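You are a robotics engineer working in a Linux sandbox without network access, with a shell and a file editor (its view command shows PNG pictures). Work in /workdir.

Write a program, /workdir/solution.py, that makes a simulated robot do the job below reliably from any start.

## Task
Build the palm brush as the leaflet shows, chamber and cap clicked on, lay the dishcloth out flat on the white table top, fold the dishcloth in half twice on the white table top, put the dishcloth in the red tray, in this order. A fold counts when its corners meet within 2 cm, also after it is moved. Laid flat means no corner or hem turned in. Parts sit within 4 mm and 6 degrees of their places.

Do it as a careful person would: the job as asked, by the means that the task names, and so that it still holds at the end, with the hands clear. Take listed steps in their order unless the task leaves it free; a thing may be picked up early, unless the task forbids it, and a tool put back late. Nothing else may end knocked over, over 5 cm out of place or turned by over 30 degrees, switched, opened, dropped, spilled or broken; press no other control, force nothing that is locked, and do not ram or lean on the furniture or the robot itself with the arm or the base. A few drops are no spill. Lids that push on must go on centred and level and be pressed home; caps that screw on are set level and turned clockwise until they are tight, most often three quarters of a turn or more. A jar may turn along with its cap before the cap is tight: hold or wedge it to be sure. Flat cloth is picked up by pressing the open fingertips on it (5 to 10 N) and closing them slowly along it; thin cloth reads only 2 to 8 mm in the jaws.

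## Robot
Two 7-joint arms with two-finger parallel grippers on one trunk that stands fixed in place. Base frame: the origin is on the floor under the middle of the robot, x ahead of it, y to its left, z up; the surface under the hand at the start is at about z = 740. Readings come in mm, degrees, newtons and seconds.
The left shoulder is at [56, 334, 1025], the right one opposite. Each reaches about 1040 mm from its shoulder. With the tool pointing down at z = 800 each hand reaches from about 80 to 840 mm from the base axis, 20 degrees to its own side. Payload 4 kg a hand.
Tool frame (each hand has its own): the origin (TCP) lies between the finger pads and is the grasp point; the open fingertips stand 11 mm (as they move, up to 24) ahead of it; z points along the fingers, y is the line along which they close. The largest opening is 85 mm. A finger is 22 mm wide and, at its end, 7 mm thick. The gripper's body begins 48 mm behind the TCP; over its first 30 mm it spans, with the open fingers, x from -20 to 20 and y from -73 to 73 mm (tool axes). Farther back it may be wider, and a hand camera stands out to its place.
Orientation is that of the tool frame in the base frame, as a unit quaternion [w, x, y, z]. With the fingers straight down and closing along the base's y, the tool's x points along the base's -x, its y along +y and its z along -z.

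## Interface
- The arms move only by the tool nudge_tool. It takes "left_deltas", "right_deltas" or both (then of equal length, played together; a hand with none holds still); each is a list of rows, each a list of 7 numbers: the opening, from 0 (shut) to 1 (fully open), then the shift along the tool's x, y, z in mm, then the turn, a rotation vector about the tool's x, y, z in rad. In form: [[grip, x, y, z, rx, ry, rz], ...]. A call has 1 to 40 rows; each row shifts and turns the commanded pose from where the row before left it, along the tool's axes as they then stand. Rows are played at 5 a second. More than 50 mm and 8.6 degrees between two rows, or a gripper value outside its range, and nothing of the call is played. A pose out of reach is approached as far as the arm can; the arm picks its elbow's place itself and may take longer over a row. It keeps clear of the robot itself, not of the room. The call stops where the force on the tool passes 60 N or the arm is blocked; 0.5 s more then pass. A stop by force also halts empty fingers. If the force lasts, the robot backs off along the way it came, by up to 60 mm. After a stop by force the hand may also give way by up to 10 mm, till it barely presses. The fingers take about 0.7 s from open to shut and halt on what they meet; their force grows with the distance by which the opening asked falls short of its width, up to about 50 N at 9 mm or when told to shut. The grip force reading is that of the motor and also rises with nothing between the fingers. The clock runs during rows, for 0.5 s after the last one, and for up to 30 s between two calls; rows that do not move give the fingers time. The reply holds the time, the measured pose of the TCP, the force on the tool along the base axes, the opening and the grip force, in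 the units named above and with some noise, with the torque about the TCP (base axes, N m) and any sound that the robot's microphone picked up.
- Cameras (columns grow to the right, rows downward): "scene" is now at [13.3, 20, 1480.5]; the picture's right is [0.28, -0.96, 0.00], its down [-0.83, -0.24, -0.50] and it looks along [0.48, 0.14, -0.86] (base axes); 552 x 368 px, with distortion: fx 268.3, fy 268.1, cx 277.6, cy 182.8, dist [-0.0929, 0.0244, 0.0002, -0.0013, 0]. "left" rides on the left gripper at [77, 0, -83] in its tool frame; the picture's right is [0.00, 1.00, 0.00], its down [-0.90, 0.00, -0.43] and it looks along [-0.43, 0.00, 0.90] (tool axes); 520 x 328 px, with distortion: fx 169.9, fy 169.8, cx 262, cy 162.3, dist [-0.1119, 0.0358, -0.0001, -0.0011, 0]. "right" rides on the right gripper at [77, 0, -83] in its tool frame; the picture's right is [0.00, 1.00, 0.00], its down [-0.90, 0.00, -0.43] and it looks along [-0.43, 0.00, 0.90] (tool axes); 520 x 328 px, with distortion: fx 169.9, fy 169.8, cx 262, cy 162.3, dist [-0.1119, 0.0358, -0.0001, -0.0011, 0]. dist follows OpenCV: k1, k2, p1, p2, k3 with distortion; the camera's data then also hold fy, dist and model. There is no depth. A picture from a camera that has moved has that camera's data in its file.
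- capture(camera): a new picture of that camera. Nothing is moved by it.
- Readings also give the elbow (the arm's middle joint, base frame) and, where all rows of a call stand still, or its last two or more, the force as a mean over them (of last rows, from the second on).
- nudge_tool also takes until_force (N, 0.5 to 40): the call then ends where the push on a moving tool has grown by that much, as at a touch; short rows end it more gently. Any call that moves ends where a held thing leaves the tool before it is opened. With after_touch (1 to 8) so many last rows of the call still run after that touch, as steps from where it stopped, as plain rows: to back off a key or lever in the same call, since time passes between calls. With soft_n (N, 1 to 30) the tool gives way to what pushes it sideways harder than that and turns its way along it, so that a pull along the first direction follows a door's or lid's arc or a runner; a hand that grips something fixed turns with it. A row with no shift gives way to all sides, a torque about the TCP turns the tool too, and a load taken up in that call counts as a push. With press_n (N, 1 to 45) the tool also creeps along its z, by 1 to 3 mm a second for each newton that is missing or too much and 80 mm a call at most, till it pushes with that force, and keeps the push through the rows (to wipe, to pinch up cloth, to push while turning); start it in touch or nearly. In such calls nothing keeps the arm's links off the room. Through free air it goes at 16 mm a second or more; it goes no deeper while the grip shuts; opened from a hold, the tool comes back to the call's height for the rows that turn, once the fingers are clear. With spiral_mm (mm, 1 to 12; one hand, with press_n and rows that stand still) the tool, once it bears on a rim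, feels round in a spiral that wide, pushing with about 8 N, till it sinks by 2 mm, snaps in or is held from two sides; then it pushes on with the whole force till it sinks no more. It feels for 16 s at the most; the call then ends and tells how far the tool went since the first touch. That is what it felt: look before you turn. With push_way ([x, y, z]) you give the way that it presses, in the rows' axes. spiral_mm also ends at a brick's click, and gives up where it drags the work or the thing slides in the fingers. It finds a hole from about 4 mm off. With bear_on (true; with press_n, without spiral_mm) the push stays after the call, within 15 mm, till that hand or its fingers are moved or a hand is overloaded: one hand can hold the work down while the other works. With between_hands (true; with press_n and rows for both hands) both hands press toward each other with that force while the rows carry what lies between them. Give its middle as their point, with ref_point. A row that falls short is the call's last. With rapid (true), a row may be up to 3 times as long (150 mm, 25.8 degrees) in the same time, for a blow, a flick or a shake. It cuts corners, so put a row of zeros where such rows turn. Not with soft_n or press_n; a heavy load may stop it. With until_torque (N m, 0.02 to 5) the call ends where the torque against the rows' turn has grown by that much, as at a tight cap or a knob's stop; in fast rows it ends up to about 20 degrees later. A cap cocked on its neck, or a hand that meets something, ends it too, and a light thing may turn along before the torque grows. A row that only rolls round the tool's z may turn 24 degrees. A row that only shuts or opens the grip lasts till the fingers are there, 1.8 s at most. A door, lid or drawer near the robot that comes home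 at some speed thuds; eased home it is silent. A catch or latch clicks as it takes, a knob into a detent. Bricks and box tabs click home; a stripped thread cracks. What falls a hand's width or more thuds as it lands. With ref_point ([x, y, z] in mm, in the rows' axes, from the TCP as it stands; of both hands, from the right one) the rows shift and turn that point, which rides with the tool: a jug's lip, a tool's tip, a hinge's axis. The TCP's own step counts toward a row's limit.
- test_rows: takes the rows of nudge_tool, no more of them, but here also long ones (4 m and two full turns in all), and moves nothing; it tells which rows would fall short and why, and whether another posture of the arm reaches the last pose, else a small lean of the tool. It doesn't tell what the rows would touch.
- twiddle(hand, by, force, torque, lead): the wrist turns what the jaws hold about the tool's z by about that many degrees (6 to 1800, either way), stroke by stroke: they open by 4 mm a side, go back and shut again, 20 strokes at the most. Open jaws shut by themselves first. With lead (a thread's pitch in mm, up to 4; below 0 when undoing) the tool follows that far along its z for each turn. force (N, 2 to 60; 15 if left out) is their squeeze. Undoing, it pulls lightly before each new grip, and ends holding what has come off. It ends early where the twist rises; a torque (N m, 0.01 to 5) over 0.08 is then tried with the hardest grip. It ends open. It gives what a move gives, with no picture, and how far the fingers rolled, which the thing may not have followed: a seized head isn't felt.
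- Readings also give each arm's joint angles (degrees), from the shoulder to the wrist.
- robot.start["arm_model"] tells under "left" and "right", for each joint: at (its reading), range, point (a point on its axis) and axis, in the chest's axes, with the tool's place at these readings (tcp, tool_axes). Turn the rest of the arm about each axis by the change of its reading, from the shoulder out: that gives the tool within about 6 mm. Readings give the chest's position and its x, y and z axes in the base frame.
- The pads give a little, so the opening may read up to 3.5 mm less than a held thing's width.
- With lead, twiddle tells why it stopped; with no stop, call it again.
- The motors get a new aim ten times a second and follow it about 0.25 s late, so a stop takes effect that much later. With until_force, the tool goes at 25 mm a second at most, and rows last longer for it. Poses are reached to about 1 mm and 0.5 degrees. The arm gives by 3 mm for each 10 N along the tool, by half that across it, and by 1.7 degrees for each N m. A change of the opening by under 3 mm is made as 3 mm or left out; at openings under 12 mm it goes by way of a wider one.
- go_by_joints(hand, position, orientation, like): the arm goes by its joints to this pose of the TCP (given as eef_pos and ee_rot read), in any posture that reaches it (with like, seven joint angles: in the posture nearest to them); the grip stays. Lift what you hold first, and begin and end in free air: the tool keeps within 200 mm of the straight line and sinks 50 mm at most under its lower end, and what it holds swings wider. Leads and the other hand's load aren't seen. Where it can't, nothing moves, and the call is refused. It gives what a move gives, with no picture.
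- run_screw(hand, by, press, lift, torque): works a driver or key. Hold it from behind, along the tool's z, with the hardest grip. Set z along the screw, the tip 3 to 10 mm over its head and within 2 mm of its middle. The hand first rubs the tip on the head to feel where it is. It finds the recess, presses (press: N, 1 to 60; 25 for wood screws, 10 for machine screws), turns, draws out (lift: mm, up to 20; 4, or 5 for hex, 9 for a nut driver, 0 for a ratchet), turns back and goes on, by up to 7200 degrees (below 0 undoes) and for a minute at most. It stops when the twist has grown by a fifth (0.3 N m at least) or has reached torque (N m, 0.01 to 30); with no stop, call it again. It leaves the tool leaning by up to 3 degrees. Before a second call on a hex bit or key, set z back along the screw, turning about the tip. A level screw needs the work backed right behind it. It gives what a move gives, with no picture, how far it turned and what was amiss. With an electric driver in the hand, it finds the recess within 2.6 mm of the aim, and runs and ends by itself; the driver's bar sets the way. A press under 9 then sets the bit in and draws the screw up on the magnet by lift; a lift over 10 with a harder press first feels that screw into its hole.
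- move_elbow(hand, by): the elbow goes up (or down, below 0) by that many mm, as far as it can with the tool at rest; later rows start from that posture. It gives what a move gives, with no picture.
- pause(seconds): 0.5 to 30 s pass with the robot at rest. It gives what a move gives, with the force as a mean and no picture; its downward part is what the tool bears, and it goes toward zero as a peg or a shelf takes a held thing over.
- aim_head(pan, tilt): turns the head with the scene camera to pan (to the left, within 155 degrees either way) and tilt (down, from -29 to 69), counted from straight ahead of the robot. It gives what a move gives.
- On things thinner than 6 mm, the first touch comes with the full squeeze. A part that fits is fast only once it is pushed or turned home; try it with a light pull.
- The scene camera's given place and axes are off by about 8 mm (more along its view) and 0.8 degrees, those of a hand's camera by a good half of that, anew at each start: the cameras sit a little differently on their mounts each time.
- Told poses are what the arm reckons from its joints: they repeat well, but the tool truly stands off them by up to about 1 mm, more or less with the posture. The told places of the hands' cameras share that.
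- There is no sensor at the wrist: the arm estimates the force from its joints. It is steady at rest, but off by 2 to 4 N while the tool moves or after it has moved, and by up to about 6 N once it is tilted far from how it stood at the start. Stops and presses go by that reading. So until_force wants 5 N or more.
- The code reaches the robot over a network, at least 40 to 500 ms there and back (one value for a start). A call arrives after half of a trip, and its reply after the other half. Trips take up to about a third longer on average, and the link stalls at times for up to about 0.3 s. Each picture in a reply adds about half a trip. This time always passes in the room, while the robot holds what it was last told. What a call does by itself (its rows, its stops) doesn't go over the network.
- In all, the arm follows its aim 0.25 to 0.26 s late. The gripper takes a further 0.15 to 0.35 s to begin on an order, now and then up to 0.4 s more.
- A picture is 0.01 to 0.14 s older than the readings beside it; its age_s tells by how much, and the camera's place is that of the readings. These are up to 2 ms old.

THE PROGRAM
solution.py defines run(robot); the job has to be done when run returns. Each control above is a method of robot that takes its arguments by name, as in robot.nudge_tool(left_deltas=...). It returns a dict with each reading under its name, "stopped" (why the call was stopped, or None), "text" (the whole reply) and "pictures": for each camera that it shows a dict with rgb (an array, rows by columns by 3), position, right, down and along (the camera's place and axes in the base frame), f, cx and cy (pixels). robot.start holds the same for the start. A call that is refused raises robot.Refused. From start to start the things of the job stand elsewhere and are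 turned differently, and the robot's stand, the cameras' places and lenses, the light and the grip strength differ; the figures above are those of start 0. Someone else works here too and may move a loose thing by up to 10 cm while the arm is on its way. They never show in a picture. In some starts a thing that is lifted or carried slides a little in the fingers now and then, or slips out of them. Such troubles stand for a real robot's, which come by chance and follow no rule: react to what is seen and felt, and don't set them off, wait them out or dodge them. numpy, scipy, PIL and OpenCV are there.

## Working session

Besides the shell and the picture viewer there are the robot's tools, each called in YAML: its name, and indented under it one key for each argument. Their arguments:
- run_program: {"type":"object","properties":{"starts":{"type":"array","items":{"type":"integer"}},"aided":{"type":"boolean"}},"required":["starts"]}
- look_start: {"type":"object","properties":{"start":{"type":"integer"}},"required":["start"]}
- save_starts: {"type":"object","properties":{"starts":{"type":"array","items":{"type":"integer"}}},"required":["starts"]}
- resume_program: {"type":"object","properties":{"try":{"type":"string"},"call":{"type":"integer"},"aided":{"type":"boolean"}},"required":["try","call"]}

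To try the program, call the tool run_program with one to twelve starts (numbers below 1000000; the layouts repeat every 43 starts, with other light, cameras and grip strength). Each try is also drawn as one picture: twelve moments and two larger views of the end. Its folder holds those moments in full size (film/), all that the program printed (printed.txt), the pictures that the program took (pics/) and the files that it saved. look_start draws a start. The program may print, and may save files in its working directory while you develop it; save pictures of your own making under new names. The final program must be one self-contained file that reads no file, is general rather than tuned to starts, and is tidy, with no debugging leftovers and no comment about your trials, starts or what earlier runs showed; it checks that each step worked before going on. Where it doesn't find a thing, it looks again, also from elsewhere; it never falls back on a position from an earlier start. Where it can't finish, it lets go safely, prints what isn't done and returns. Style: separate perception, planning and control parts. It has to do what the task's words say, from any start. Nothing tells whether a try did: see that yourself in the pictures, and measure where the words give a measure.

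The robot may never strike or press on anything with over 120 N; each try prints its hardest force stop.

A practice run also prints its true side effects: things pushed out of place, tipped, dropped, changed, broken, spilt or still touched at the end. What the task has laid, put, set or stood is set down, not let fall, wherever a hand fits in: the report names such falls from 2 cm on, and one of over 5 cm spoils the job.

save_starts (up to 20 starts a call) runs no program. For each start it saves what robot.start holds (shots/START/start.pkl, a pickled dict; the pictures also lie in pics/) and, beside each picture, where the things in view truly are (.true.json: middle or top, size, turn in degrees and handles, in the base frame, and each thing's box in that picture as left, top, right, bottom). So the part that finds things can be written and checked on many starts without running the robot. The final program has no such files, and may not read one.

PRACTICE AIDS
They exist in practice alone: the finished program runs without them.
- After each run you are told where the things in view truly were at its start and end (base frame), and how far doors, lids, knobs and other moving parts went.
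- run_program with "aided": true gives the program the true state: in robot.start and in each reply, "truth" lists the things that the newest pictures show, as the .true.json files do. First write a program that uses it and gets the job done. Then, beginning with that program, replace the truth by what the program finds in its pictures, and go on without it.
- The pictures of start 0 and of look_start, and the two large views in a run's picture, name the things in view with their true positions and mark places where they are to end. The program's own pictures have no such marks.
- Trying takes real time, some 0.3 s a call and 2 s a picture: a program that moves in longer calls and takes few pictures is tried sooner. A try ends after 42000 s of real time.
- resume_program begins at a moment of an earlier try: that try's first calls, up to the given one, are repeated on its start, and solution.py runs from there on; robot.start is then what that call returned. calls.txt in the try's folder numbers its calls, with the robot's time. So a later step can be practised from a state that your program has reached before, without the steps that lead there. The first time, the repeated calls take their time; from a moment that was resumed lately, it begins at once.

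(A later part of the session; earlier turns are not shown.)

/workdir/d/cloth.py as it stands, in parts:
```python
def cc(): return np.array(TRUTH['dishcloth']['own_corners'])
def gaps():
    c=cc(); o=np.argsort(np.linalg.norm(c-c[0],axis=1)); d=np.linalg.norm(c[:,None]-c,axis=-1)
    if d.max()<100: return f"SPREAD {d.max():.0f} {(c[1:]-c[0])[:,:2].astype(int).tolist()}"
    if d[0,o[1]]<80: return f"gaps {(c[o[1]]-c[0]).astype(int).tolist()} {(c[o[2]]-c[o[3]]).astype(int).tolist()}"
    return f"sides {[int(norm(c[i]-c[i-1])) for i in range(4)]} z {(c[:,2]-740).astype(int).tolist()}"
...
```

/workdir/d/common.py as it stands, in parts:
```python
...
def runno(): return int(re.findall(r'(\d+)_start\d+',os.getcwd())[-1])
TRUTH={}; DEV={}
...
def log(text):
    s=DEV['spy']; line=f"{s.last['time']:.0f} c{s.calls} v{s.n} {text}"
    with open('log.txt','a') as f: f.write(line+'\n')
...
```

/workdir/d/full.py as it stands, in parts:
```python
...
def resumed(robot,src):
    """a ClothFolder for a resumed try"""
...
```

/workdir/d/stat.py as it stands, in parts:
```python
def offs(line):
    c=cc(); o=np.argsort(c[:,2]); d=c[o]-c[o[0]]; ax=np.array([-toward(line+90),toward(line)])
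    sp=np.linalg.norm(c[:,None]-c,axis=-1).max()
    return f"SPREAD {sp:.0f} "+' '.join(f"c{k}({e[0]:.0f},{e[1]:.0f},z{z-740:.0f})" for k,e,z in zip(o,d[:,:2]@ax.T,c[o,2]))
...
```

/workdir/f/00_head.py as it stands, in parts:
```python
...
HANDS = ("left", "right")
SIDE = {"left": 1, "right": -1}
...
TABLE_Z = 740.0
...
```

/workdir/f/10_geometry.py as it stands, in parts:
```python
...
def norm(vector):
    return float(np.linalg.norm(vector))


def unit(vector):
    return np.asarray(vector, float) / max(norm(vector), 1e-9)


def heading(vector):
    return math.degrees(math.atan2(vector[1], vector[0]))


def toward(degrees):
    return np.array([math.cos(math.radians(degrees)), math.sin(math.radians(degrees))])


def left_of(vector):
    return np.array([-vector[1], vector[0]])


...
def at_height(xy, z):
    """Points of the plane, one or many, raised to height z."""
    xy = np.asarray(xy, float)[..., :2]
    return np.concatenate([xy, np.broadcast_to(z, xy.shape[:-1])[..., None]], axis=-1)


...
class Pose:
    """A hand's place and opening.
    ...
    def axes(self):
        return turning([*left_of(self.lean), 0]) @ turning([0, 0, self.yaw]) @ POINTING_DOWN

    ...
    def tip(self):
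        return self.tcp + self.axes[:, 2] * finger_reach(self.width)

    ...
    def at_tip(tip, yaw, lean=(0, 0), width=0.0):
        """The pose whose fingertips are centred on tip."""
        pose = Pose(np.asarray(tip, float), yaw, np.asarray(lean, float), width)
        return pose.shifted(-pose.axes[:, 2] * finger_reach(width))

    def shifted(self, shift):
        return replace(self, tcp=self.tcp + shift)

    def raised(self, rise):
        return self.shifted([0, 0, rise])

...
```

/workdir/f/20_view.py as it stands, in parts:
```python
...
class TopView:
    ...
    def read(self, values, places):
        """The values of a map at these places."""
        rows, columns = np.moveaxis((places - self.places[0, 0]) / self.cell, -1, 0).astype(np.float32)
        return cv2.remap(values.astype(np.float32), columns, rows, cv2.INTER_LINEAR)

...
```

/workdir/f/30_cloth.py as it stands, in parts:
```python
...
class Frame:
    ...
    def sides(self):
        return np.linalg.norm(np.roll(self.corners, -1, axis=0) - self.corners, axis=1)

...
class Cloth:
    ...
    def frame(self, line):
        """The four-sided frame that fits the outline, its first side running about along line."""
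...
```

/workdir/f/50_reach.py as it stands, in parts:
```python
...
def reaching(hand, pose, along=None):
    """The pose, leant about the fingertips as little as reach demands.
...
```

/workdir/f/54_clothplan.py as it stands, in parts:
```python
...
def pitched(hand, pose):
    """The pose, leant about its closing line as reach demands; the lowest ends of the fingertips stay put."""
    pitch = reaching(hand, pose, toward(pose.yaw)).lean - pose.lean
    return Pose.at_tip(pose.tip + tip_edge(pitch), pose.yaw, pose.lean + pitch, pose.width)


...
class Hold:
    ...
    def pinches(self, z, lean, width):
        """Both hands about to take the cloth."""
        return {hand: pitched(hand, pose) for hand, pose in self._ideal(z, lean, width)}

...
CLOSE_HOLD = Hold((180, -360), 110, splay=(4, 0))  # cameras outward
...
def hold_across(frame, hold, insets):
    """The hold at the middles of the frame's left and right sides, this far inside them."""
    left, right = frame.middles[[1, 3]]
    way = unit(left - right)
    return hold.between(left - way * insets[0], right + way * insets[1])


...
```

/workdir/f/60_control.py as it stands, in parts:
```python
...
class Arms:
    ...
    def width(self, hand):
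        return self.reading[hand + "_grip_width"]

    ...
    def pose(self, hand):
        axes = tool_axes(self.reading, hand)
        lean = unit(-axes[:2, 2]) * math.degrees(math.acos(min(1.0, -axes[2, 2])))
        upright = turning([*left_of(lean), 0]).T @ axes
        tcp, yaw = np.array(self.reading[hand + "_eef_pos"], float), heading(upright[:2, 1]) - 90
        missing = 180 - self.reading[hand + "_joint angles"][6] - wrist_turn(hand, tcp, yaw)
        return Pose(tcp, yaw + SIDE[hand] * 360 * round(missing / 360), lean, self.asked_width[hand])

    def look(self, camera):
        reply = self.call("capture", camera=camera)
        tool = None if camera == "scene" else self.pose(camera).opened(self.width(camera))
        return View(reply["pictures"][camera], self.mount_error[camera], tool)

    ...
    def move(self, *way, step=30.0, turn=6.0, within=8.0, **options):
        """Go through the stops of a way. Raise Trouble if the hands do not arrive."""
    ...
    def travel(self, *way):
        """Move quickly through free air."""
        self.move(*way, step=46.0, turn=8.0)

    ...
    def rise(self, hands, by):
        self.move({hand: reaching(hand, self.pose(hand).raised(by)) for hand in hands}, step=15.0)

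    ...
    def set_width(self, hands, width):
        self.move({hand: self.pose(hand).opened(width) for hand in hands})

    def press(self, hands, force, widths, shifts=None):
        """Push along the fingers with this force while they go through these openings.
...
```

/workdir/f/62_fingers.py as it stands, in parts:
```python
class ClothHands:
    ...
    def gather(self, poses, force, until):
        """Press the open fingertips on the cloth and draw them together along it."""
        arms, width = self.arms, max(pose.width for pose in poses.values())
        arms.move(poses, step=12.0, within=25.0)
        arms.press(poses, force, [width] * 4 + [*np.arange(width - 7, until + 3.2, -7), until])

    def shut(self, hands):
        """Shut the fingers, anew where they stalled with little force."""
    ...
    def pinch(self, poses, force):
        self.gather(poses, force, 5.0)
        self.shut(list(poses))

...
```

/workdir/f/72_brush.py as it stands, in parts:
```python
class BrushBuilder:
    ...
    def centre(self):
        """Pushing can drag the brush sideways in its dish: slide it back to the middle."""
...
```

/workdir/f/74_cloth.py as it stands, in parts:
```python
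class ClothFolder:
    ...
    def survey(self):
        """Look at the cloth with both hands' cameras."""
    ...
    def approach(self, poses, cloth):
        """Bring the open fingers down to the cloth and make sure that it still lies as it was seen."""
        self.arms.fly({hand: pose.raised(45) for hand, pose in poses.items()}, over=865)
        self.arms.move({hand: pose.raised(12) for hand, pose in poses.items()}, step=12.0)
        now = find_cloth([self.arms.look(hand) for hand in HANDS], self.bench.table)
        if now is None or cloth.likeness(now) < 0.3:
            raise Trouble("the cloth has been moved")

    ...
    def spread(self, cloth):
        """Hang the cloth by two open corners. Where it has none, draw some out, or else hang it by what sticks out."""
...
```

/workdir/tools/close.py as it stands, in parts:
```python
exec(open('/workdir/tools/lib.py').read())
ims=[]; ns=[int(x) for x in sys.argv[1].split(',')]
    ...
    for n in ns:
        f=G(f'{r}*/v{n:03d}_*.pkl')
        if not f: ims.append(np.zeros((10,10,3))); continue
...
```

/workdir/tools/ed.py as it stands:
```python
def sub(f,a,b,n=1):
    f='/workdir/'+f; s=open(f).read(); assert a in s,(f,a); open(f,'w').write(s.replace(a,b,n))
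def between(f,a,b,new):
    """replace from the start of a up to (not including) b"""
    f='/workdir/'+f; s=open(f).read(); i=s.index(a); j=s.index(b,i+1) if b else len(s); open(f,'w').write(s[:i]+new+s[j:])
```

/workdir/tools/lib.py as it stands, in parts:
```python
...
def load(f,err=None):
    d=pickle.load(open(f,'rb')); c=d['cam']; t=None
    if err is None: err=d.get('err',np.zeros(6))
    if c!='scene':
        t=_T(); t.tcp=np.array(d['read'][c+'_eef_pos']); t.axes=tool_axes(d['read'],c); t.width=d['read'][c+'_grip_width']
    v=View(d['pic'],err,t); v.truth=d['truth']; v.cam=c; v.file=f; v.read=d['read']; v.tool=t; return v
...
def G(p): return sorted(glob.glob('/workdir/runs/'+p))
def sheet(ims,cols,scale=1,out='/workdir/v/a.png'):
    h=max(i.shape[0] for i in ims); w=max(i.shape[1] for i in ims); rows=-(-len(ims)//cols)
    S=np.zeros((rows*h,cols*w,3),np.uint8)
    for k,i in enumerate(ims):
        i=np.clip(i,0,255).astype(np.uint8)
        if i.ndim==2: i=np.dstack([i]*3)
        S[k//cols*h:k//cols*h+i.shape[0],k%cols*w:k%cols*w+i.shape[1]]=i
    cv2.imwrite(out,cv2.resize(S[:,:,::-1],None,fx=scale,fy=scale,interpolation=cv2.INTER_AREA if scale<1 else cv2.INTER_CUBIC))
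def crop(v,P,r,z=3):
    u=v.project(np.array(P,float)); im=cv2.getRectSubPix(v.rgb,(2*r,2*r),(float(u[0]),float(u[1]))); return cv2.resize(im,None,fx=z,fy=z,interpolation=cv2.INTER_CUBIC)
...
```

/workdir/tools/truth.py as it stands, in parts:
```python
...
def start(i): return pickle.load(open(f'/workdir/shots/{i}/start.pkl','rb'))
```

resume_program:
  try: "096_start58"
  call: 184
  aided: true

```text
start 58: the program ran to its end; ended at 380 s after 43 calls; force stops 0; side effects: none; picture: runs/098_start58/film.png
truly, at the start (base frame, mm): drip dish middle [563.0, -34.0, 756.0], turned 178.0 degrees; drain grid middle [676.0, 215.0, 748.0], turned 172.0 degrees; bristle head middle [514.0, 226.0, 758.0], turned -7.0 degrees; soap chamber middle [659.0, 38.0, 759.0], turned 99.0 degrees; push cap middle [559.0, 47.0, 750.0], turned -152.0 degrees; dishcloth middle [552.0, -240.0, 760.0], its own corners [[514.0, -217.0, 741.0], [525.0, -306.0, 741.0], [634.0, -307.0, 741.0], [617.0, -109.0, 741.0]], 32% lying open; white table top top [610.0, 150.0, 740.0], turned 90.0 degrees; set tray top [336.0, 89.0, 744.0], turned -87.0 degrees; sandal soap middle [455.0, 315.0, 749.0], turned -81.0 degrees; rose soap middle [370.0, 315.0, 749.0], turned -95.0 degrees; sampler box right back ear middle [511.0, 414.0, 741.0], turned to 0.0 degrees (shut 90.0, open 0.0); sampler box right side middle [422.0, 414.0, 741.0], turned to -0.0 degrees (shut 90.0, open 0.0); red tray middle [336.0, 89.0, 754.0], turned -87.0 degrees; sampler box right lid wing middle [598.0, 425.0, 741.0], turned to 0.0 degrees (shut 90.0, open 0.0); sampler box right front ear middle [332.0, 414.0, 741.0], turned to -0.0 degrees (shut 90.0, open 0.0); sampler box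 back wall middle [511.0, 520.0, 741.0], turned to -0.0 degrees (shut 90.0, open 0.0)
truly, at the end (base frame, mm): drip dish middle [564.0, -33.0, 756.0], turned 178.0 degrees; drain grid middle [563.0, -35.0, 756.0], turned -92.0 degrees; bristle head middle [563.0, -31.0, 782.0], turned -28.0 degrees; soap chamber middle [563.0, -31.0, 812.0], turned 115.0 degrees; push cap middle [563.0, -31.0, 835.0], turned -151.0 degrees; dishcloth middle [511.0, -179.0, 745.0], its own corners [[578.0, -113.0, 741.0], [581.0, -111.0, 746.0], [572.0, -99.0, 742.0], [580.0, -116.0, 742.0]], 27% lying open; white table top top [610.0, 150.0, 740.0], turned 90.0 degrees; set tray top [336.0, 89.0, 744.0], turned -87.0 degrees; red tray middle [336.0, 89.0, 754.0], turned -87.0 degrees; brush leaflet middle [868.0, 14.0, 873.0], turned -79.0 degrees; sweeper cover middle [580.0, -680.0, 757.0], turned -90.0 degrees; sandal soap middle [455.0, 315.0, 749.0], turned -81.0 degrees; rose soap middle [370.0, 315.0, 749.0], turned -95.0 degrees; dust pan middle [705.0, -680.0, 756.0], turned -90.0 degrees
truly, parts that move: sampler box right back ear turns from 90 (shut) to 0 (open) degrees: 0 at the start, 0 to 0 on the way, 0 at the end; sampler box right side turns from 90 (shut) to 0 (open) degrees: -0 at the start, -0 to -0 on the way, -0 at the end; sampler box right lid wing turns from 90 (shut) to 0 (open) degrees: 0 at the start, 0 to 0 on the way, 0 at the end; sampler box right front ear turns from 90 (shut) to 0 (open) degrees: -0 at the start, -0 to -0 on the way, -0 at the end; sampler box back wall turns from 90 (shut) to 0 (open) degrees: -0 at the start, -0 to -0 on the way, -0 at the end; sampler box left side turns from 90 (shut) to 0 (open) degrees: -0 at the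 start, -0 to -0 on the way, -0 at the end; sampler box left front ear turns from 90 (shut) to 0 (open) degrees: -0 at the start, -0 to -0 on the way, -0 at the end; sampler box front wall turns from 90 (shut) to 0 (open) degrees: -0 at the start, -0 to -0 on the way, -0 at the end
```

```bash
cd /workdir && tools/lg 097; tools/lg 098
```

```text
== 097_start52
355 c1 v1 {'k': 'U'}
395 c19 v7 STRIP gaps [3, -3, 2] [-2, 2, -9] [298. 151. 299. 151.] [3. 2. 9. 1.] at [ 504. -261.]
425 c29 v8   held w2.4 f47 c1[63,-25,-1] c2[62,-29,1]
428 c31 v9   top w2.4 f47 c2[65,-21,8] c1[1,-35,-59]
432 c33 v10   down w2.4 f47 c2[67,-1,12] c1[7,-67,-10]
442 c38 v12   PACKET spread 118 c2(0,0,z1) c0(24,3,z2) c3(28,7,z3) c1(101,-61,z5)
442 c38 v12    sides [162. 137. 140. 155.] cuts [2. 9. 9. 2.] top 29
== 098_start58
313 c1 v1 {'k': 'T'}
336 c19 v7 STRIP gaps [1, -4, 7] [-2, 2, -5] [300. 152. 301. 152.] [ 6.  1. 11.  2.] at [ 506. -262.]
354 c26 v8   tunnel w35.2 f0 c2[65,-13,-46] c1[63,-9,-51]
359 c29 v9   before w35.2 f0 c1[64,7,-18] c2[66,3,-13]
361 c31 v10   in w35.2 f0 c1[60,-24,-18] c2[63,-27,-15]
364 c34 v11   held w2.5 f40 c2[65,-17,6] c1[67,-14,-5]
368 c36 v12   top w2.5 f40 c2[66,2,17] c1[60,-31,11]
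371 c38 v13   down w2.0 f40 c2[50,28,-13] c1[63,16,-3]
380 c43 v15   PACKET spread 19 c0(0,0,z1) c2(-14,-6,z2) c3(3,2,z2) c1(-2,3,z6)
380 c43 v15    sides [156. 144. 138. 158.] cuts [11.  9. 10.  1.] top 22
```

```bash
cd /workdir && cat > tools/hv.py <<'E'
# hv.py n1,n2 RUN.. : central crops of hand pictures
exec(open('/workdir/tools/lib.py').read())
ims=[]; ns=[int(x) for x in sys.argv[1].split(',')]
for r in sys.argv[2:]:
    for n in ns:
        f=G(f'{r}*/v{n:03d}_*.pkl')
        if not f: ims.append(np.zeros((10,10,3))); continue
        v=load(f[0]); P=v.tool.tcp+v.tool.axes[:,2]*8+v.tool.axes[:,0]*15; im=crop(v,P,90,220/180)
        im=np.ascontiguousarray(np.clip(im,0,255).astype(np.uint8)); cv2.putText(im,f'{r} {n}',(3,12),0,.45,(255,0,0)); ims.append(im)
sheet(ims,len(ns))
E
python tools/hv.py 8,9,10,11,12,13 097 098
```

```text
(no output)
```

View /workdir/v/a.png

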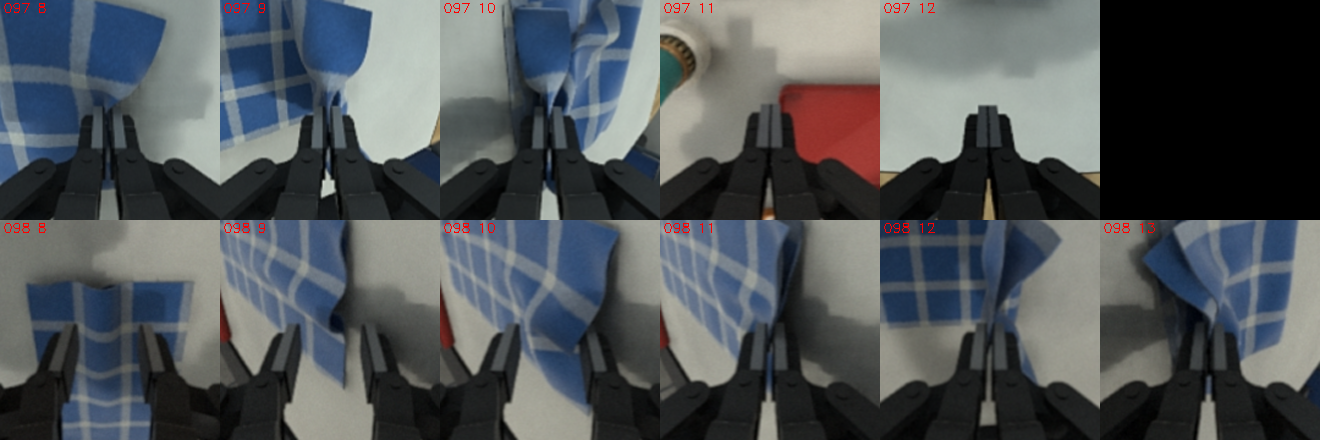

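```bash
cd /workdir
cat > d/v.py <<'E'
SRC='096'; BASE=99
VAR=[dict(k='T',side=-28,over=-5),dict(k='T',side=-28,over=-5,w0=60,w1=35,a=25),dict(k='T',side=-14,over=-5,lean=35)]
E
./mk cloth full fv cl v; cat runs/098_start58/calls.txt | sed -n '17,21p' | cut -c1-100
```

```text
17 35.6 s nudge_tool
18 35.7 s capture
19 39.1 s nudge_tool
20 39.2 s capture
21 42.6 s nudge_tool
```

resume_program:
  try: "098_start58"
  call: 200
  aided: true

```text
start 58: the program ran to its end; ended at 372 s after 24 calls; force stops 1, the hardest at 71 N; side effects: none; picture: runs/099_start58/film.png
truly, at the start (base frame, mm): drip dish middle [563.0, -34.0, 756.0], turned 178.0 degrees; drain grid middle [676.0, 215.0, 748.0], turned 172.0 degrees; bristle head middle [514.0, 226.0, 758.0], turned -7.0 degrees; soap chamber middle [659.0, 38.0, 759.0], turned 99.0 degrees; push cap middle [559.0, 47.0, 750.0], turned -152.0 degrees; dishcloth middle [552.0, -240.0, 760.0], its own corners [[514.0, -217.0, 741.0], [525.0, -306.0, 741.0], [634.0, -307.0, 741.0], [617.0, -109.0, 741.0]], 32% lying open; white table top top [610.0, 150.0, 740.0], turned 90.0 degrees; set tray top [336.0, 89.0, 744.0], turned -87.0 degrees; sandal soap middle [455.0, 315.0, 749.0], turned -81.0 degrees; rose soap middle [370.0, 315.0, 749.0], turned -95.0 degrees; sampler box right back ear middle [511.0, 414.0, 741.0], turned to 0.0 degrees (shut 90.0, open 0.0); sampler box right side middle [422.0, 414.0, 741.0], turned to -0.0 degrees (shut 90.0, open 0.0); red tray middle [336.0, 89.0, 754.0], turned -87.0 degrees; sampler box right lid wing middle [598.0, 425.0, 741.0], turned to 0.0 degrees (shut 90.0, open 0.0); sampler box right front ear middle [332.0, 414.0, 741.0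], turned to -0.0 degrees (shut 90.0, open 0.0); sampler box back wall middle [511.0, 520.0, 741.0], turned to -0.0 degrees (shut 90.0, open 0.0)
truly, at the end (base frame, mm): drip dish middle [582.0, -12.0, 756.0], turned 173.0 degrees; drain grid middle [581.0, -12.0, 756.0], turned -98.0 degrees; bristle head middle [583.0, -10.0, 782.0], turned -45.0 degrees; soap chamber middle [583.0, -10.0, 812.0], turned 97.0 degrees; push cap middle [583.0, -10.0, 835.0], turned -174.0 degrees; dishcloth middle [521.0, -211.0, 748.0], its own corners [[575.0, -113.0, 741.0], [621.0, -299.0, 741.0], [577.0, -112.0, 754.0], [576.0, -117.0, 743.0]], 34% lying open; white table top top [610.0, 150.0, 740.0], turned 90.0 degrees; set tray top [336.0, 89.0, 744.0], turned -87.0 degrees; red tray middle [336.0, 89.0, 754.0], turned -87.0 degrees; sampler box left side middle [422.0, 626.0, 741.0], turned to -0.0 degrees (shut 90.0, open 0.0); sampler box left front ear middle [332.0, 626.0, 741.0], turned to -0.0 degrees (shut 90.0, open 0.0); sampler box middle [422.0, 520.0, 741.0], turned -90.0 degrees; sampler box front wall middle [333.0, 520.0, 741.0], turned to -0.0 degrees (shut 90.0, open 0.0); neem soap middle [415.0, 725.0, 749.0], turned -88.0 degrees; sampler box wall top middle [305.0, 520.0, 741.0], turned to -0.0 degrees (shut 90.0, open 0.0); lemon soap middle [330.0, 725.0, 749.0], turned -102.0 degrees
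truly, parts that move: sampler box right back ear turns from 90 (shut) to 0 (open) degrees: 0 at the start, 0 to 0 on the way, 0 at the end; sampler box right side turns from 90 (shut) to 0 (open) degrees: -0 at the start, -0 to -0 on the way, -0 at the end; sampler box right lid wing turns from 90 (shut) to 0 (open) degrees: 0 at the start, 0 to 0 on the way, 0 at the end; sampler box right front ear turns from 90 (shut) to 0 (open) degrees: -0 at the start, -0 to -0 on the way, -0 at the end; sampler box back wall turns from 90 (shut) to 0 (open) degrees: -0 at the start, -0 to -0 on the way, -0 at the end; sampler box inner wall turns from 90 (shut) to 0 (open) degrees: -0 at the start, -0 to -0 on the way, -0 at the end; sampler box lid turns from 90 (shut) to 0 (open) degrees: -0 at the start, -0 to -0 on the way, -0 at the end; sampler box left side turns from 90 (shut) to 0 (open) degrees: -0 at the start, -0 to -0 on the way, -0 at the end
```

```bash
cd /workdir && tools/lg 099; sed -n '198,205p' runs/098_start58/calls.txt | cut -c1-100; python tools/hv.py 4,5,6,7,8,9 099
```

```text
== 099_start58
334 c1 v1 {'k': 'T', 'side': -28, 'over': -5}
336 c4 v3 STRIP gaps [1, -4, 7] [-2, 2, -5] [300. 151. 300. 151.] [5. 2. 9. 3.] at [ 506. -262.]
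355 c11 v4   tunnel w33.2 f0 c2[53,-11,-52] c1[55,-6,-52]
360 c14 v5   before w33.2 f0 c2[56,5,-17] c1[58,10,-17]
361 c16 v6   in w33.2 f0 c2[42,-26,-17] c1[45,-21,-18]
364 c19 v7   held w2.0 f37 c2[50,-15,-5] c1[56,-13,-7]
368 c21 v8   top w2.0 f36 c2[49,-14,5] c3[45,122,-105]
371 c23 v9   down w2.0 f37 c3[40,18,-23] c2[51,-5,11]
372 c24 v9   ! ['stopped in row 3 (right hand): the force on the tool passed its limit at 71 N (the readings are from after the stop); the commanded pose is now the me']
372 c24 v9 trouble a move ended early (stopped in row 3 (right hand): the force on the tool passed its limit at 71 N (the readings are from after the stop); the commanded
198 331.1 s nudge_tool
199 332.5 s nudge_tool
200 334.5 s nudge_tool
201 336.2 s nudge_tool
202 336.3 s capture
203 336.4 s capture
204 340.9 s nudge_tool
205 346.7 s nudge_tool
```

View /workdir/v/a.png

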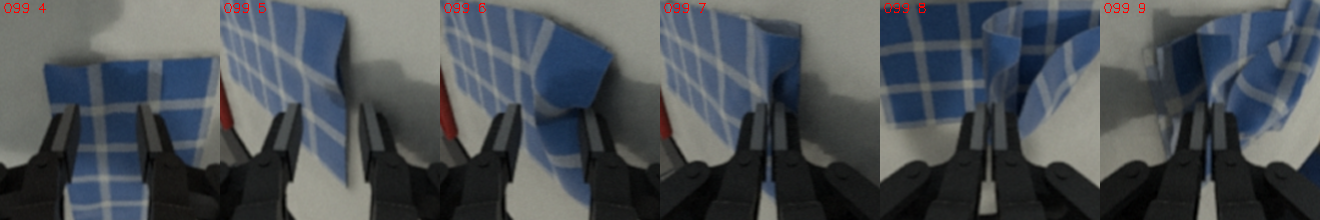

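```bash
cd /workdir
cat > d/mf.py <<'E'
def face_pose(edge,out,yaw,lean,width,z):
    """lower pad's tip edge at edge (xy), finger's underside at height z"""
    s,c=math.sin(math.radians(lean)),math.cos(math.radians(lean))
    return Pose.at_tip(at_height(edge-out*width/2*c,TABLE_Z+z+(width/2+7)*s),yaw,out*lean,width)
def pairs():
    c=cc(); k=int(np.argmin(np.linalg.norm(c[1:]-c[0],axis=1)))+1; a=[0,k]; b=[i for i in range(4) if i not in a]
    DEV['pairs']=[sorted(p,key=lambda i:c[i,2]) for p in sorted((a,b),key=lambda p:-c[p[0],0])]
def sh(tag,pic='right'):
    A=DEV['arms']
    if pic: A.look(pic)
    c=cc(); m=A.pose('right').tip
    DEV['sh']=DEV.get('sh','')+f" {tag}[w{A.width('right'):.1f} "+'/'.join(','.join(f"{norm(c[i]-m):.0f}" for i in p) for p in DEV['pairs'])+']'
def midface(F,cloth,v):
    A,H=F.arms,F.hands; pairs(); bite=v.get('a',20); L=48
    hold=hold_across(cloth.frame(90),CLOSE_HOLD,(12,16)); out=-toward(hold.line); fw=hold.forward
    spine,hems=hold.pinches(TABLE_Z+8,0,40.0).values(); w0,w1=v.get('w0',70),v.get('w1',35)
    hem=hold.middle+out*(hold.span/2+16); yaw=hold.line-270
    F.approach({"left":spine,"right":hems.spread(w0)},cloth); sh('0',None)
    H.pinch({"left":spine},10); A.rise(["left"],v.get('lift',20))
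    H.gather({"right":hems.spread(w0)},8,w1); A.rise(['right'],50)
    w=v.get('w',40); P0=face_pose(hem+out*14,out,yaw,L,w,1); P1=face_pose(hem-out*bite,out,yaw,L,w,1)
    A.travel({'right':P0.raised(60)}); A.move({'right':P0},step=15.0); sh('t'); A.move({'right':P1},step=8.0); sh('in')
    zc=v.get('zc',8)
    A.move(*[{'right':face_pose(hem-out*bite,out,yaw,L,x,zc)} for x in (w,*np.arange(w-7,4,-7),0,0,0)]); H.shut(HANDS); sh('c')
    l0,r0=A.pose('left').tip[:2],A.pose('right').tip[:2]; mid=(l0+r0)/2; span=norm(l0-r0)+v.get('span',0)
    goal=np.array(v.get('goal',(400,mid[1])))
    def at(ahead,z,lean,wl=0.0):
        m=goal+fw*ahead
        return {'left':reaching('left',Pose.at_tip(at_height(m-out*span/2,TABLE_Z+z),hold.line+180,fw*lean-out*4,wl),fw),
                'right':Pose.at_tip(at_height(m+out*span/2,TABLE_Z+z+v.get('dz',8)),yaw,out*L+fw*lean*v.get('roll',0))}
    A.move(at((mid-goal)@fw,150,0),step=20.0); A.move(at(-175,150,10),step=20.0); sh('hang'); log('  '+DEV.pop('sh')+f" left w{A.width('left')}"); offs('hang',hold.line)
    le=v.get('lean',35); ze=v.get('z',14)
    A.move(at(-140,120,15),at(-25,ze+20,le),at(0,ze,le),step=15.0); A.look('right'); offs('down',hold.line)
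    E=A.pose('right'); d=E.axes[:,1]*np.sign(E.axes[2,1]); up=lambda x:E.spread(x).shifted(d*x/2)
    A.move(*[{'right':up(x)} for x in (12,26,26,26)]); A.move({'right':up(26).shifted(at_height(out*45,-4))},step=9.0); A.look('right'); offs('out',hold.line)
    A.set_width(['left'],22); A.move({'left':at(25,ze+25,le,22)['left']},{'left':at(25,70,le-15,22)['left'],'right':up(26).shifted(at_height(out*45,60))},step=12.0)
    F.expected=goal-fw*55; F.line=hold.line
def packet(F,tag='PACKET'):
    c=F.survey(); f=c.frame(90); offs(tag,F.line); log(f"   sides {f.sides.round()} cuts {f.cuts.round()} top {TRUTH['dishcloth']['top_z']-740:.0f}"); return c
def run(robot):
    F=resumed(robot,SRC); v=VAR[(runno()-BASE)%len(VAR)]; log(f"{v}")
    try: midface(F,F.survey(),v); packet(F)
    except Trouble as t: log(f'trouble {t}')
E
cat > d/v.py <<'E'
SRC='096'; BASE=100
VAR=[dict(),dict(),dict(roll=0.7)]
E
./mk cloth full fv mf v
```

```text
(no output)
```

resume_program:
  try: "096_start58"
  call: 199
  aided: true

```text
start 58: the program ran to its end; ended at 399 s after 32 calls; force stops 0; side effects: dish cloth is still touched; picture: runs/100_start58/film.png
truly, at the start (base frame, mm): drip dish middle [563.0, -34.0, 756.0], turned 178.0 degrees; drain grid middle [676.0, 215.0, 748.0], turned 172.0 degrees; bristle head middle [514.0, 226.0, 758.0], turned -7.0 degrees; soap chamber middle [659.0, 38.0, 759.0], turned 99.0 degrees; push cap middle [559.0, 47.0, 750.0], turned -152.0 degrees; dishcloth middle [552.0, -240.0, 760.0], its own corners [[514.0, -217.0, 741.0], [525.0, -306.0, 741.0], [634.0, -307.0, 741.0], [617.0, -109.0, 741.0]], 32% lying open; white table top top [610.0, 150.0, 740.0], turned 90.0 degrees; set tray top [336.0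, 89.0, 744.0], turned -87.0 degrees; sandal soap middle [455.0, 315.0, 749.0], turned -81.0 degrees; rose soap middle [370.0, 315.0, 749.0], turned -95.0 degrees; sampler box right back ear middle [511.0, 414.0, 741.0], turned to 0.0 degrees (shut 90.0, open 0.0); sampler box right side middle [422.0, 414.0, 741.0], turned to -0.0 degrees (shut 90.0, open 0.0); red tray middle [336.0, 89.0, 754.0], turned -87.0 degrees; sampler box right lid wing middle [598.0, 425.0, 741.0], turned to 0.0 degrees (shut 90.0, open 0.0); sampler box right front ear middle [332.0, 414.0, 741.0], turned to -0.0 degrees (shut 90.0, open 0.0); sampler box back wall middle [511.0, 520.0, 741.0], turned to -0.0 degrees (shut 90.0, open 0.0)
truly, at the end (base frame, mm): drip dish middle [564.0, -34.0, 756.0], turned 178.0 degrees; bristle head middle [564.0, -34.0, 782.0], turned -30.0 degrees; soap chamber middle [564.0, -34.0, 812.0], turned 112.0 degrees; push cap middle [564.0, -34.0, 835.0], turned -158.0 degrees; dishcloth middle [456.0, -256.0, 747.0], its own corners [[530.0, -328.0, 741.0], [520.0, -321.0, 741.0], [488.0, -341.0, 744.0], [526.0, -326.0, 743.0]], 26% lying open; white table top top [610.0, 150.0, 740.0], turned 90.0 degrees; set tray top [336.0, 89.0, 744.0], turned -87.0 degrees; red tray middle [336.0, 89.0, 754.0], turned -87.0 degrees; sweeper cover middle [580.0, -680.0, 757.0], turned -90.0 degrees
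truly, parts that move: sampler box right back ear turns from 90 (shut) to 0 (open) degrees: 0 at the start, 0 to 0 on the way, 0 at the end; sampler box right side turns from 90 (shut) to 0 (open) degrees: -0 at the start, -0 to -0 on the way, -0 at the end; sampler box right lid wing turns from 90 (shut) to 0 (open) degrees: 0 at the start, 0 to 0 on the way, 0 at the end; sampler box right front ear turns from 90 (shut) to 0 (open) degrees: -0 at the start, -0 to -0 on the way, -0 at the end; sampler box back wall turns from 90 (shut) to 0 (open) degrees: -0 at the start, -0 to -0 on the way, -0 at the end
```

```bash
cd /workdir && tools/lg 100; python tools/hv.py 6,7,8,9,10,11 100
```

```text
== 100_start58
345 c1 v1 {}
393 c31 v9    0[w70.8 153,148/143,148] t[w38.5 135,129/120,124] in[w38.8 138,131/123,127] c[w2.5 131,126/113,118] hang[w2.5 136,120/133,117] left w3.2
393 c31 v9   hang spread 39 c0(0,0,z24) c1(-23,-2,z25) c2(-30,-13,z44) c3(6,-8,z44)
399 c32 v9   ! ["left hand out of reach, approached as far as the arm can: row 18 (row 18: the arm would meet the robot's body; short by 11.0 mm and 0.0 degrees)"]
399 c32 v9 trouble a move ended early (out of reach)
```

View /workdir/v/a.png

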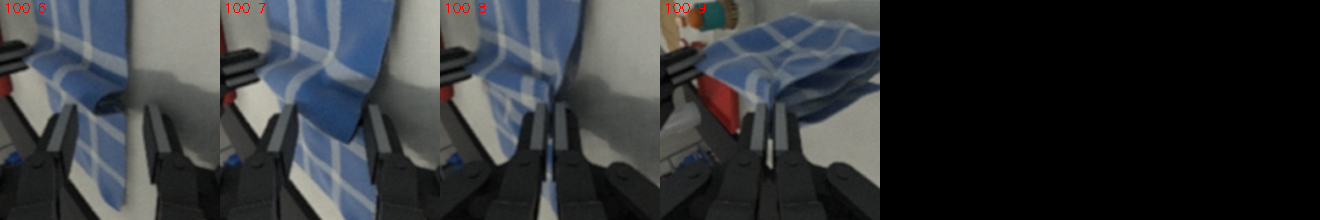

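```bash
cd /workdir
tools/lg 096_start59 | tail -8; grep -h "fold_again" runs/096_start5[59]/log.txt | cut -c1-150
cat > d/rf.py <<'E'
def face_pose(edge,out,yaw,lean,width,z):
    """lower pad's tip edge at edge (xy), finger's underside at height z"""
    s,c=math.sin(math.radians(lean)),math.cos(math.radians(lean))
    return Pose.at_tip(at_height(edge-out*width/2*c,TABLE_Z+z+(width/2+7)*s),yaw,out*lean,width)
def tips(tag,way):
    A=DEV['arms']; A.look('left'); A.look('right'); c=cc(); t=A.pose('right').tip; ax=np.array([way,left_of(way)*np.sign(way[0])])
    log(f"  {tag} w{A.width('left')},{A.width('right')} "+' '.join(f"c{k}{[*(ax@(c[k]-t)[:2]).round().astype(int).tolist(),round(c[k,2]-740)]}".replace(' ','') for k in DEV['pair']))
def rollflip(F,cloth,v):
    A,H=F.arms,F.hands; fr=cloth.frame(90); L=v.get('L',48); bite=v.get('a',20); w=v.get('w',36)
    d=v.get('dir',1)   # 1: near end goes to the far end
    K=fr.corners; start=dict(left=K[2],right=K[3]); end=dict(left=K[1],right=K[0])
    if d<0: start,end=end,start
    way=unit(sum(end.values())-sum(start.values())); line=heading(left_of(way)*d); out={h:toward(line)*SIDE[h] for h in HANDS}
    along={h:unit(end[h]-start[h]) for h in HANDS}
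    c=cc(); k=np.argsort(np.linalg.norm(c[:,:2]-start['right'],axis=1))[:2]; DEV['pair']=sorted(k,key=lambda i:c[i,2])
    y0={h:line-90+SIDE[h]*(270-90*d) for h in HANDS}; yg={h:line-90+SIDE[h]*270 for h in HANDS}
    w0,w1,s0=v.get('w0',70),v.get('w1',35),v.get('s0',75)
    G={h:pitched(h,Pose.at_tip(at_height(start[h]+along[h]*s0-out[h]*15,TABLE_Z+8),yg[h],out[h]*4,w0)) for h in HANDS}
    F.approach(G,cloth); A.move(G,step=12.0,within=25.0)
    A.press(HANDS,8,[w0]*3+[*np.linspace(w0,w1,6)],{h:way*(w0-w1)/2 for h in HANDS}); A.rise(HANDS,50)
    s1=s0+(w0-w1)/2; s2=v.get('s2',26)
    P=lambda s,b,x=w,z=1:{h:face_pose(start[h]+along[h]*s-out[h]*b,out[h],y0[h],L,x,z) for h in HANDS}
    A.travel(P(s1,-14,z=60)); A.move(P(s1,-14),step=15.0); tips('t',way); A.move(P(s1,bite),step=8.0); A.move(P(s2,bite),step=8.0); tips('slid',way)
    A.move(*[P(s2,bite,x,3) for x in (w,*np.arange(w-7,4,-7),0,0,0)]); H.shut(HANDS); tips('held',way)
    s3=s2-v.get('use',5); zl=v.get('z',13); wp=[]
    for t in (20,45,70,90,110,135,155,170,180):
        s=t/180; q=(1-math.cos(math.radians(t)))/2; arc=math.sin(math.radians(t))
        roll=np.interp(t,(0,30,150,180),(0,20,160,180))
        wp.append({h:Pose.at_tip(at_height((start[h]+along[h]*s2)*(1-q)+(end[h]-along[h]*s3)*q-out[h]*(bite+2*arc),TABLE_Z+8+(zl-8)*s+v.get('h',95)*arc),y0[h]+SIDE[h]*d*roll,out[h]*(L+v.get('more',12)*arc)) for h in HANDS})
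    A.move(*wp[:4],step=18.0,turn=8.0); tips('top',way); A.move(*wp[4:],step=15.0,turn=8.0); tips('down',way)
    E=lambda b,x,z:{h:face_pose(end[h]-along[h]*s3-out[h]*b,out[h],y0[h]+SIDE[h]*d*180,L,x,z) for h in HANDS}
    A.move(*[E(bite,x,zl-5) for x in (12,24,24,24)]); A.move(E(-18,24,zl-6),step=8.0); A.move(E(-22,24,60))
    F.expected=cloth.centre+way*74; F.line=line+(180 if d<0 else 0)
def packet(F,tag='PACKET'):
    c=F.survey(); f=c.frame(90); offs(tag,F.line); log(f"   sides {f.sides.round()} cuts {f.cuts.round()} top {TRUTH['dishcloth']['top_z']-740:.0f}"); return c
def run(robot):
    F=resumed(robot,SRC); v=VAR[(runno()-BASE)%len(VAR)]; log(f"{v}")
    try:
        c=F.survey(); log(f"STRIP {gaps()} at {c.centre.round()}"); rollflip(F,c,v); packet(F)
    except Trouble as t: log(f'trouble {t}')
E
cat > d/v.py <<'E'
SRC='096'; BASE=101
VAR=[dict(),dict(dir=-1),dict()]
E
./mk cloth full fv rf v
```

```text
342 c169 v36 SEEN 0.98 top 10 sides [284,290,292,287] z [1,1,9,5] | a0.97 [295,288,291,297] [2,5,8,3] fold_once
359 c176 v38   held w2.3 f48 w2.3 f48 like 0.98
378 c184 v40 SEEN 0.51 top 12 gaps [-6,-4,2] [0,0,-9] | a0.49 [140,301,143,299] [3,6,3,4] fold_again
416 c203 v44   held w3.2 f49 w3.9 f49 like 0.93 {'f': 13, 're': 1} 0[6,1] g[6,-2] c[15,1]
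440 c211 v46 SEEN 0.27 top 26 SPREAD 24 c2(0,0,z1) c1(13,5,z3) c3(-9,-0,z9) c0(10,5,z10) | a0.25 [144,150,147,156] [14,10,4,0] put_in_tray
466 c220 v48   held w8.7 f28 w3.9 f37 like 0.72
490 c228 v50 SEEN 0.26 top 21 SPREAD 21 c2(0,0,z5) c1(5,-4,z9) c0(1,3,z14) c3(-15,-0,z14) | a0.23 [141,150,135,157] [14,11,2,4] None
506 c233 v51 The job is done.
404 c226 v49 SEEN 0.51 top 15 gaps [-13,11,-4] [4,3,-7] | a0.49 [142,304,146,299] [10,9,3,3] fold_again
378 c184 v40 SEEN 0.51 top 12 gaps [-6,-4,2] [0,0,-9] | a0.49 [140,301,143,299] [3,6,3,4] fold_again
```

resume_program:
  try: "096_start59"
  call: 184
  aided: true

```text
start 59: the program ran to its end; ended at 437 s after 36 calls; force stops 0; side effects: none; picture: runs/101_start59/film.png
truly, at the start (base frame, mm): drip dish middle [572.0, 68.0, 756.0], turned -90.0 degrees; drain grid middle [644.0, 156.0, 748.0], turned 85.0 degrees; bristle head middle [679.0, 0.0, 758.0], turned 30.0 degrees; soap chamber middle [669.0, 235.0, 759.0], turned 22.0 degrees; push cap middle [504.0, -42.0, 750.0], turned -47.0 degrees; dishcloth middle [583.0, -245.0, 760.0], its own corners [[555.0, -192.0, 741.0], [529.0, -290.0, 741.0], [643.0, -318.0, 741.0], [662.0, -128.0, 741.0]], 34% lying open; white table top top [610.0, 200.0, 740.0], turned 90.0 degrees; set tray top [364.0, 125.0, 744.0], turned -86.0 degrees; sandal soap middle [455.0, 365.0, 749.0], turned -81.0 degrees; rose soap middle [370.0, 365.0, 749.0], turned -95.0 degrees; sampler box right back ear middle [511.0, 464.0, 741.0], turned to 0.0 degrees (shut 90.0, open 0.0); red tray middle [364.0, 125.0, 754.0], turned -86.0 degrees; sampler box right side middle [422.0, 464.0, 741.0], turned to -0.0 degrees (shut 90.0, open 0.0); sampler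 box right lid wing middle [598.0, 475.0, 741.0], turned to 0.0 degrees (shut 90.0, open 0.0); sampler box right front ear middle [332.0, 464.0, 741.0], turned to -0.0 degrees (shut 90.0, open 0.0); sampler box back wall middle [511.0, 570.0, 741.0], turned to -0.0 degrees (shut 90.0, open 0.0)
truly, at the end (base frame, mm): drip dish middle [571.0, 69.0, 756.0], turned -90.0 degrees; bristle head middle [573.0, 68.0, 782.0], turned -51.0 degrees; soap chamber middle [573.0, 68.0, 812.0], turned 18.0 degrees; push cap middle [573.0, 68.0, 835.0], turned -33.0 degrees; dishcloth middle [513.0, -216.0, 746.0], its own corners [[550.0, -285.0, 743.0], [598.0, -276.0, 743.0], [594.0, -281.0, 741.0], [546.0, -287.0, 743.0]], 28% lying open; white table top top [610.0, 200.0, 740.0], turned 90.0 degrees; set tray top [364.0, 125.0, 744.0], turned -86.0 degrees; red tray middle [364.0, 125.0, 754.0], turned -86.0 degrees; sweeper cover middle [580.0, -630.0, 757.0], turned -90.0 degrees; dust pan middle [705.0, -630.0, 756.0], turned -90.0 degrees; brush leaflet middle [871.0, 61.0, 873.0], turned -88.0 degrees; dust pan middle [775.0, -630.0, 756.0], turned -90.0 degrees
truly, parts that move: sampler box right back ear turns from 90 (shut) to 0 (open) degrees: 0 at the start, 0 to 0 on the way, 0 at the end; sampler box right side turns from 90 (shut) to 0 (open) degrees: -0 at the start, -0 to -0 on the way, -0 at the end; sampler box right lid wing turns from 90 (shut) to 0 (open) degrees: 0 at the start, 0 to 0 on the way, 0 at the end; sampler box right front ear turns from 90 (shut) to 0 (open) degrees: -0 at the start, -0 to -0 on the way, -0 at the end; sampler box back wall turns from 90 (shut) to 0 (open) degrees: -0 at the start, -0 to -0 on the way, -0 at the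 end; sampler box front wall turns from 90 (shut) to 0 (open) degrees: -0 at the start, -0 to -0 on the way, -0 at the end; sampler box left side turns from 90 (shut) to 0 (open) degrees: -0 at the start, -0 to -0 on the way, -0 at the end; sampler box wall top turns from 90 (shut) to 0 (open) degrees: -0 at the start, -0 to -0 on the way, -0 at the end
```

```bash
cd /workdir && tools/lg 101; sed -i 's/^sheet(ims,len(ns))/sheet(ims,min(len(ns),6) if len(sys.argv)>3 or len(ns)%5 else 5)/' tools/hv.py; python tools/hv.py 6,8,10,12,14,7,9,11,13,15 101
```

```text
== 101_start59
379 c1 v1 {}
381 c4 v3 STRIP gaps [-6, -4, 2] [0, 0, -9] at [ 429. -226.]
403 c16 v7   t w36.8,36.3 c1[-62,5,1] c2[-62,6,11]
408 c20 v9   slid w36.8,36.3 c1[-38,-19,2] c2[-40,-14,19]
413 c24 v11   held w2.1,2.3 c1[-39,-8,10] c2[-40,-2,22]
417 c27 v13   top w2.1,2.3 c1[-9,13,144] c2[22,0,138]
422 c30 v15   down w2.1,2.3 c1[43,-5,16] c2[35,-14,8]
436 c36 v17   PACKET spread 53 c2(0,0,z1) c0(-44,0,z3) c1(4,5,z3) c3(-48,-2,z3)
436 c36 v17    sides [140. 156. 145. 163.] cuts [3. 3. 1. 4.] top 28
```

View /workdir/v/a.png

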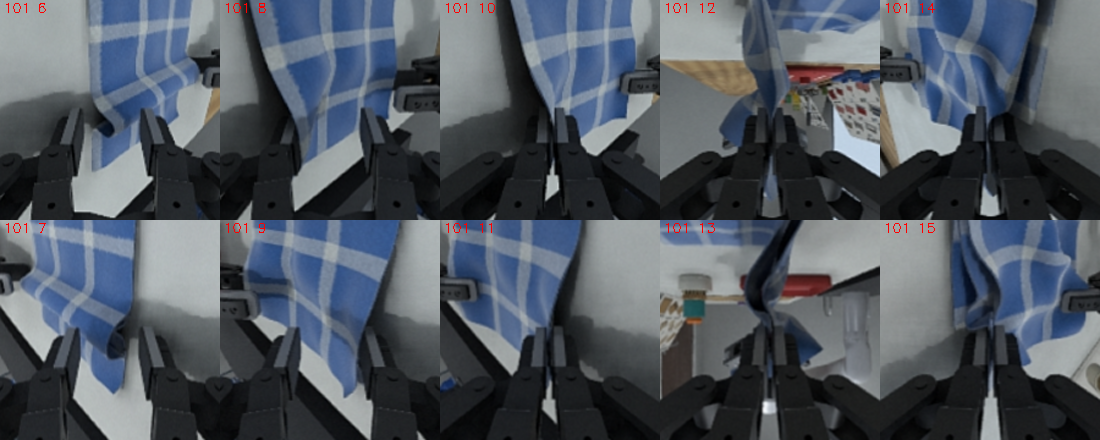

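```bash
cd /workdir
python - <<'E'
import sys; sys.path.insert(0,'tools')
from ed import *
f='d/rf.py'
sub(f,"""for k in DEV['pair']))""","""for k in DEV['pair'])+f" end {(c[DEV['still']]-DEV['c0'])[:2].round()}")""")
sub(f,"key=lambda i:c[i,2])\n","key=lambda i:c[i,2]); DEV['still']=int(np.argmax(np.linalg.norm(c-c[k[0]],axis=1))); DEV['c0']=c[DEV['still']]\n")
sub(f,"s2=v.get('s2',26)","s2=s1=s1+v.get('off',0)")
sub(f," A.move(P(s2,bite),step=8.0); tips('slid',way)","")
sub(f,"s3=s2-v.get('use',5)","s3=s0+v.get('use',0)")
sub(f,"tips('top',way); ","")
E
cat > d/v.py <<'E'
SRC='096'; BASE=102
VAR=[dict(s0=45,w0=60,w1=26,off=-4),dict(s0=36,w0=52,w1=18,off=-4,dir=-1),dict()]
E
./mk cloth full fv rf v
```

```text
(no output)
```

resume_program:
  try: "096_start59"
  call: 184
  aided: true

```text
start 59: the program ran to its end; ended at 433 s after 30 calls; force stops 0; side effects: none; picture: runs/102_start59/film.png
truly, at the start (base frame, mm): drip dish middle [572.0, 68.0, 756.0], turned -90.0 degrees; drain grid middle [644.0, 156.0, 748.0], turned 85.0 degrees; bristle head middle [679.0, 0.0, 758.0], turned 30.0 degrees; soap chamber middle [669.0, 235.0, 759.0], turned 22.0 degrees; push cap middle [504.0, -42.0, 750.0], turned -47.0 degrees; dishcloth middle [583.0, -245.0, 760.0], its own corners [[555.0, -192.0, 741.0], [529.0, -290.0, 741.0], [643.0, -318.0, 741.0], [662.0, -128.0, 741.0]], 34% lying open; white table top top [610.0, 200.0, 740.0], turned 90.0 degrees; set tray top [364.0, 125.0, 744.0], turned -86.0 degrees; sandal soap middle [455.0, 365.0, 749.0], turned -81.0 degrees; rose soap middle [370.0, 365.0, 749.0], turned -95.0 degrees; sampler box right back ear middle [511.0, 464.0, 741.0], turned to 0.0 degrees (shut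 90.0, open 0.0); red tray middle [364.0, 125.0, 754.0], turned -86.0 degrees; sampler box right side middle [422.0, 464.0, 741.0], turned to -0.0 degrees (shut 90.0, open 0.0); sampler box right lid wing middle [598.0, 475.0, 741.0], turned to 0.0 degrees (shut 90.0, open 0.0); sampler box right front ear middle [332.0, 464.0, 741.0], turned to -0.0 degrees (shut 90.0, open 0.0); sampler box back wall middle [511.0, 570.0, 741.0], turned to -0.0 degrees (shut 90.0, open 0.0)
truly, at the end (base frame, mm): drip dish middle [571.0, 69.0, 756.0], turned -90.0 degrees; bristle head middle [573.0, 68.0, 782.0], turned -51.0 degrees; soap chamber middle [573.0, 68.0, 812.0], turned 18.0 degrees; push cap middle [573.0, 68.0, 835.0], turned -33.0 degrees; dishcloth middle [500.0, -219.0, 747.0], its own corners [[581.0, -276.0, 742.0], [413.0, -159.0, 741.0], [585.0, -296.0, 744.0], [575.0, -281.0, 744.0]], 29% lying open; white table top top [610.0, 200.0, 740.0], turned 90.0 degrees; set tray top [364.0, 125.0, 744.0], turned -86.0 degrees; red tray middle [364.0, 125.0, 754.0], turned -86.0 degrees; sweeper cover middle [580.0, -630.0, 757.0], turned -90.0 degrees; dust pan middle [705.0, -630.0, 756.0], turned -90.0 degrees; brush leaflet middle [871.0, 61.0, 873.0], turned -88.0 degrees; dust pan middle [775.0, -630.0, 756.0], turned -90.0 degrees
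truly, parts that move: sampler box right back ear turns from 90 (shut) to 0 (open) degrees: 0 at the start, 0 to 0 on the way, 0 at the end; sampler box right side turns from 90 (shut) to 0 (open) degrees: -0 at the start, -0 to -0 on the way, -0 at the end; sampler box right lid wing turns from 90 (shut) to 0 (open) degrees: 0 at the start, 0 to 0 on the way, 0 at the end; sampler box right front ear turns from 90 (shut) to 0 (open) degrees: -0 at the start, -0 to -0 on the way, -0 at the end; sampler box back wall turns from 90 (shut) to 0 (open) degrees: -0 at the start, -0 to -0 on the way, -0 at the end
```

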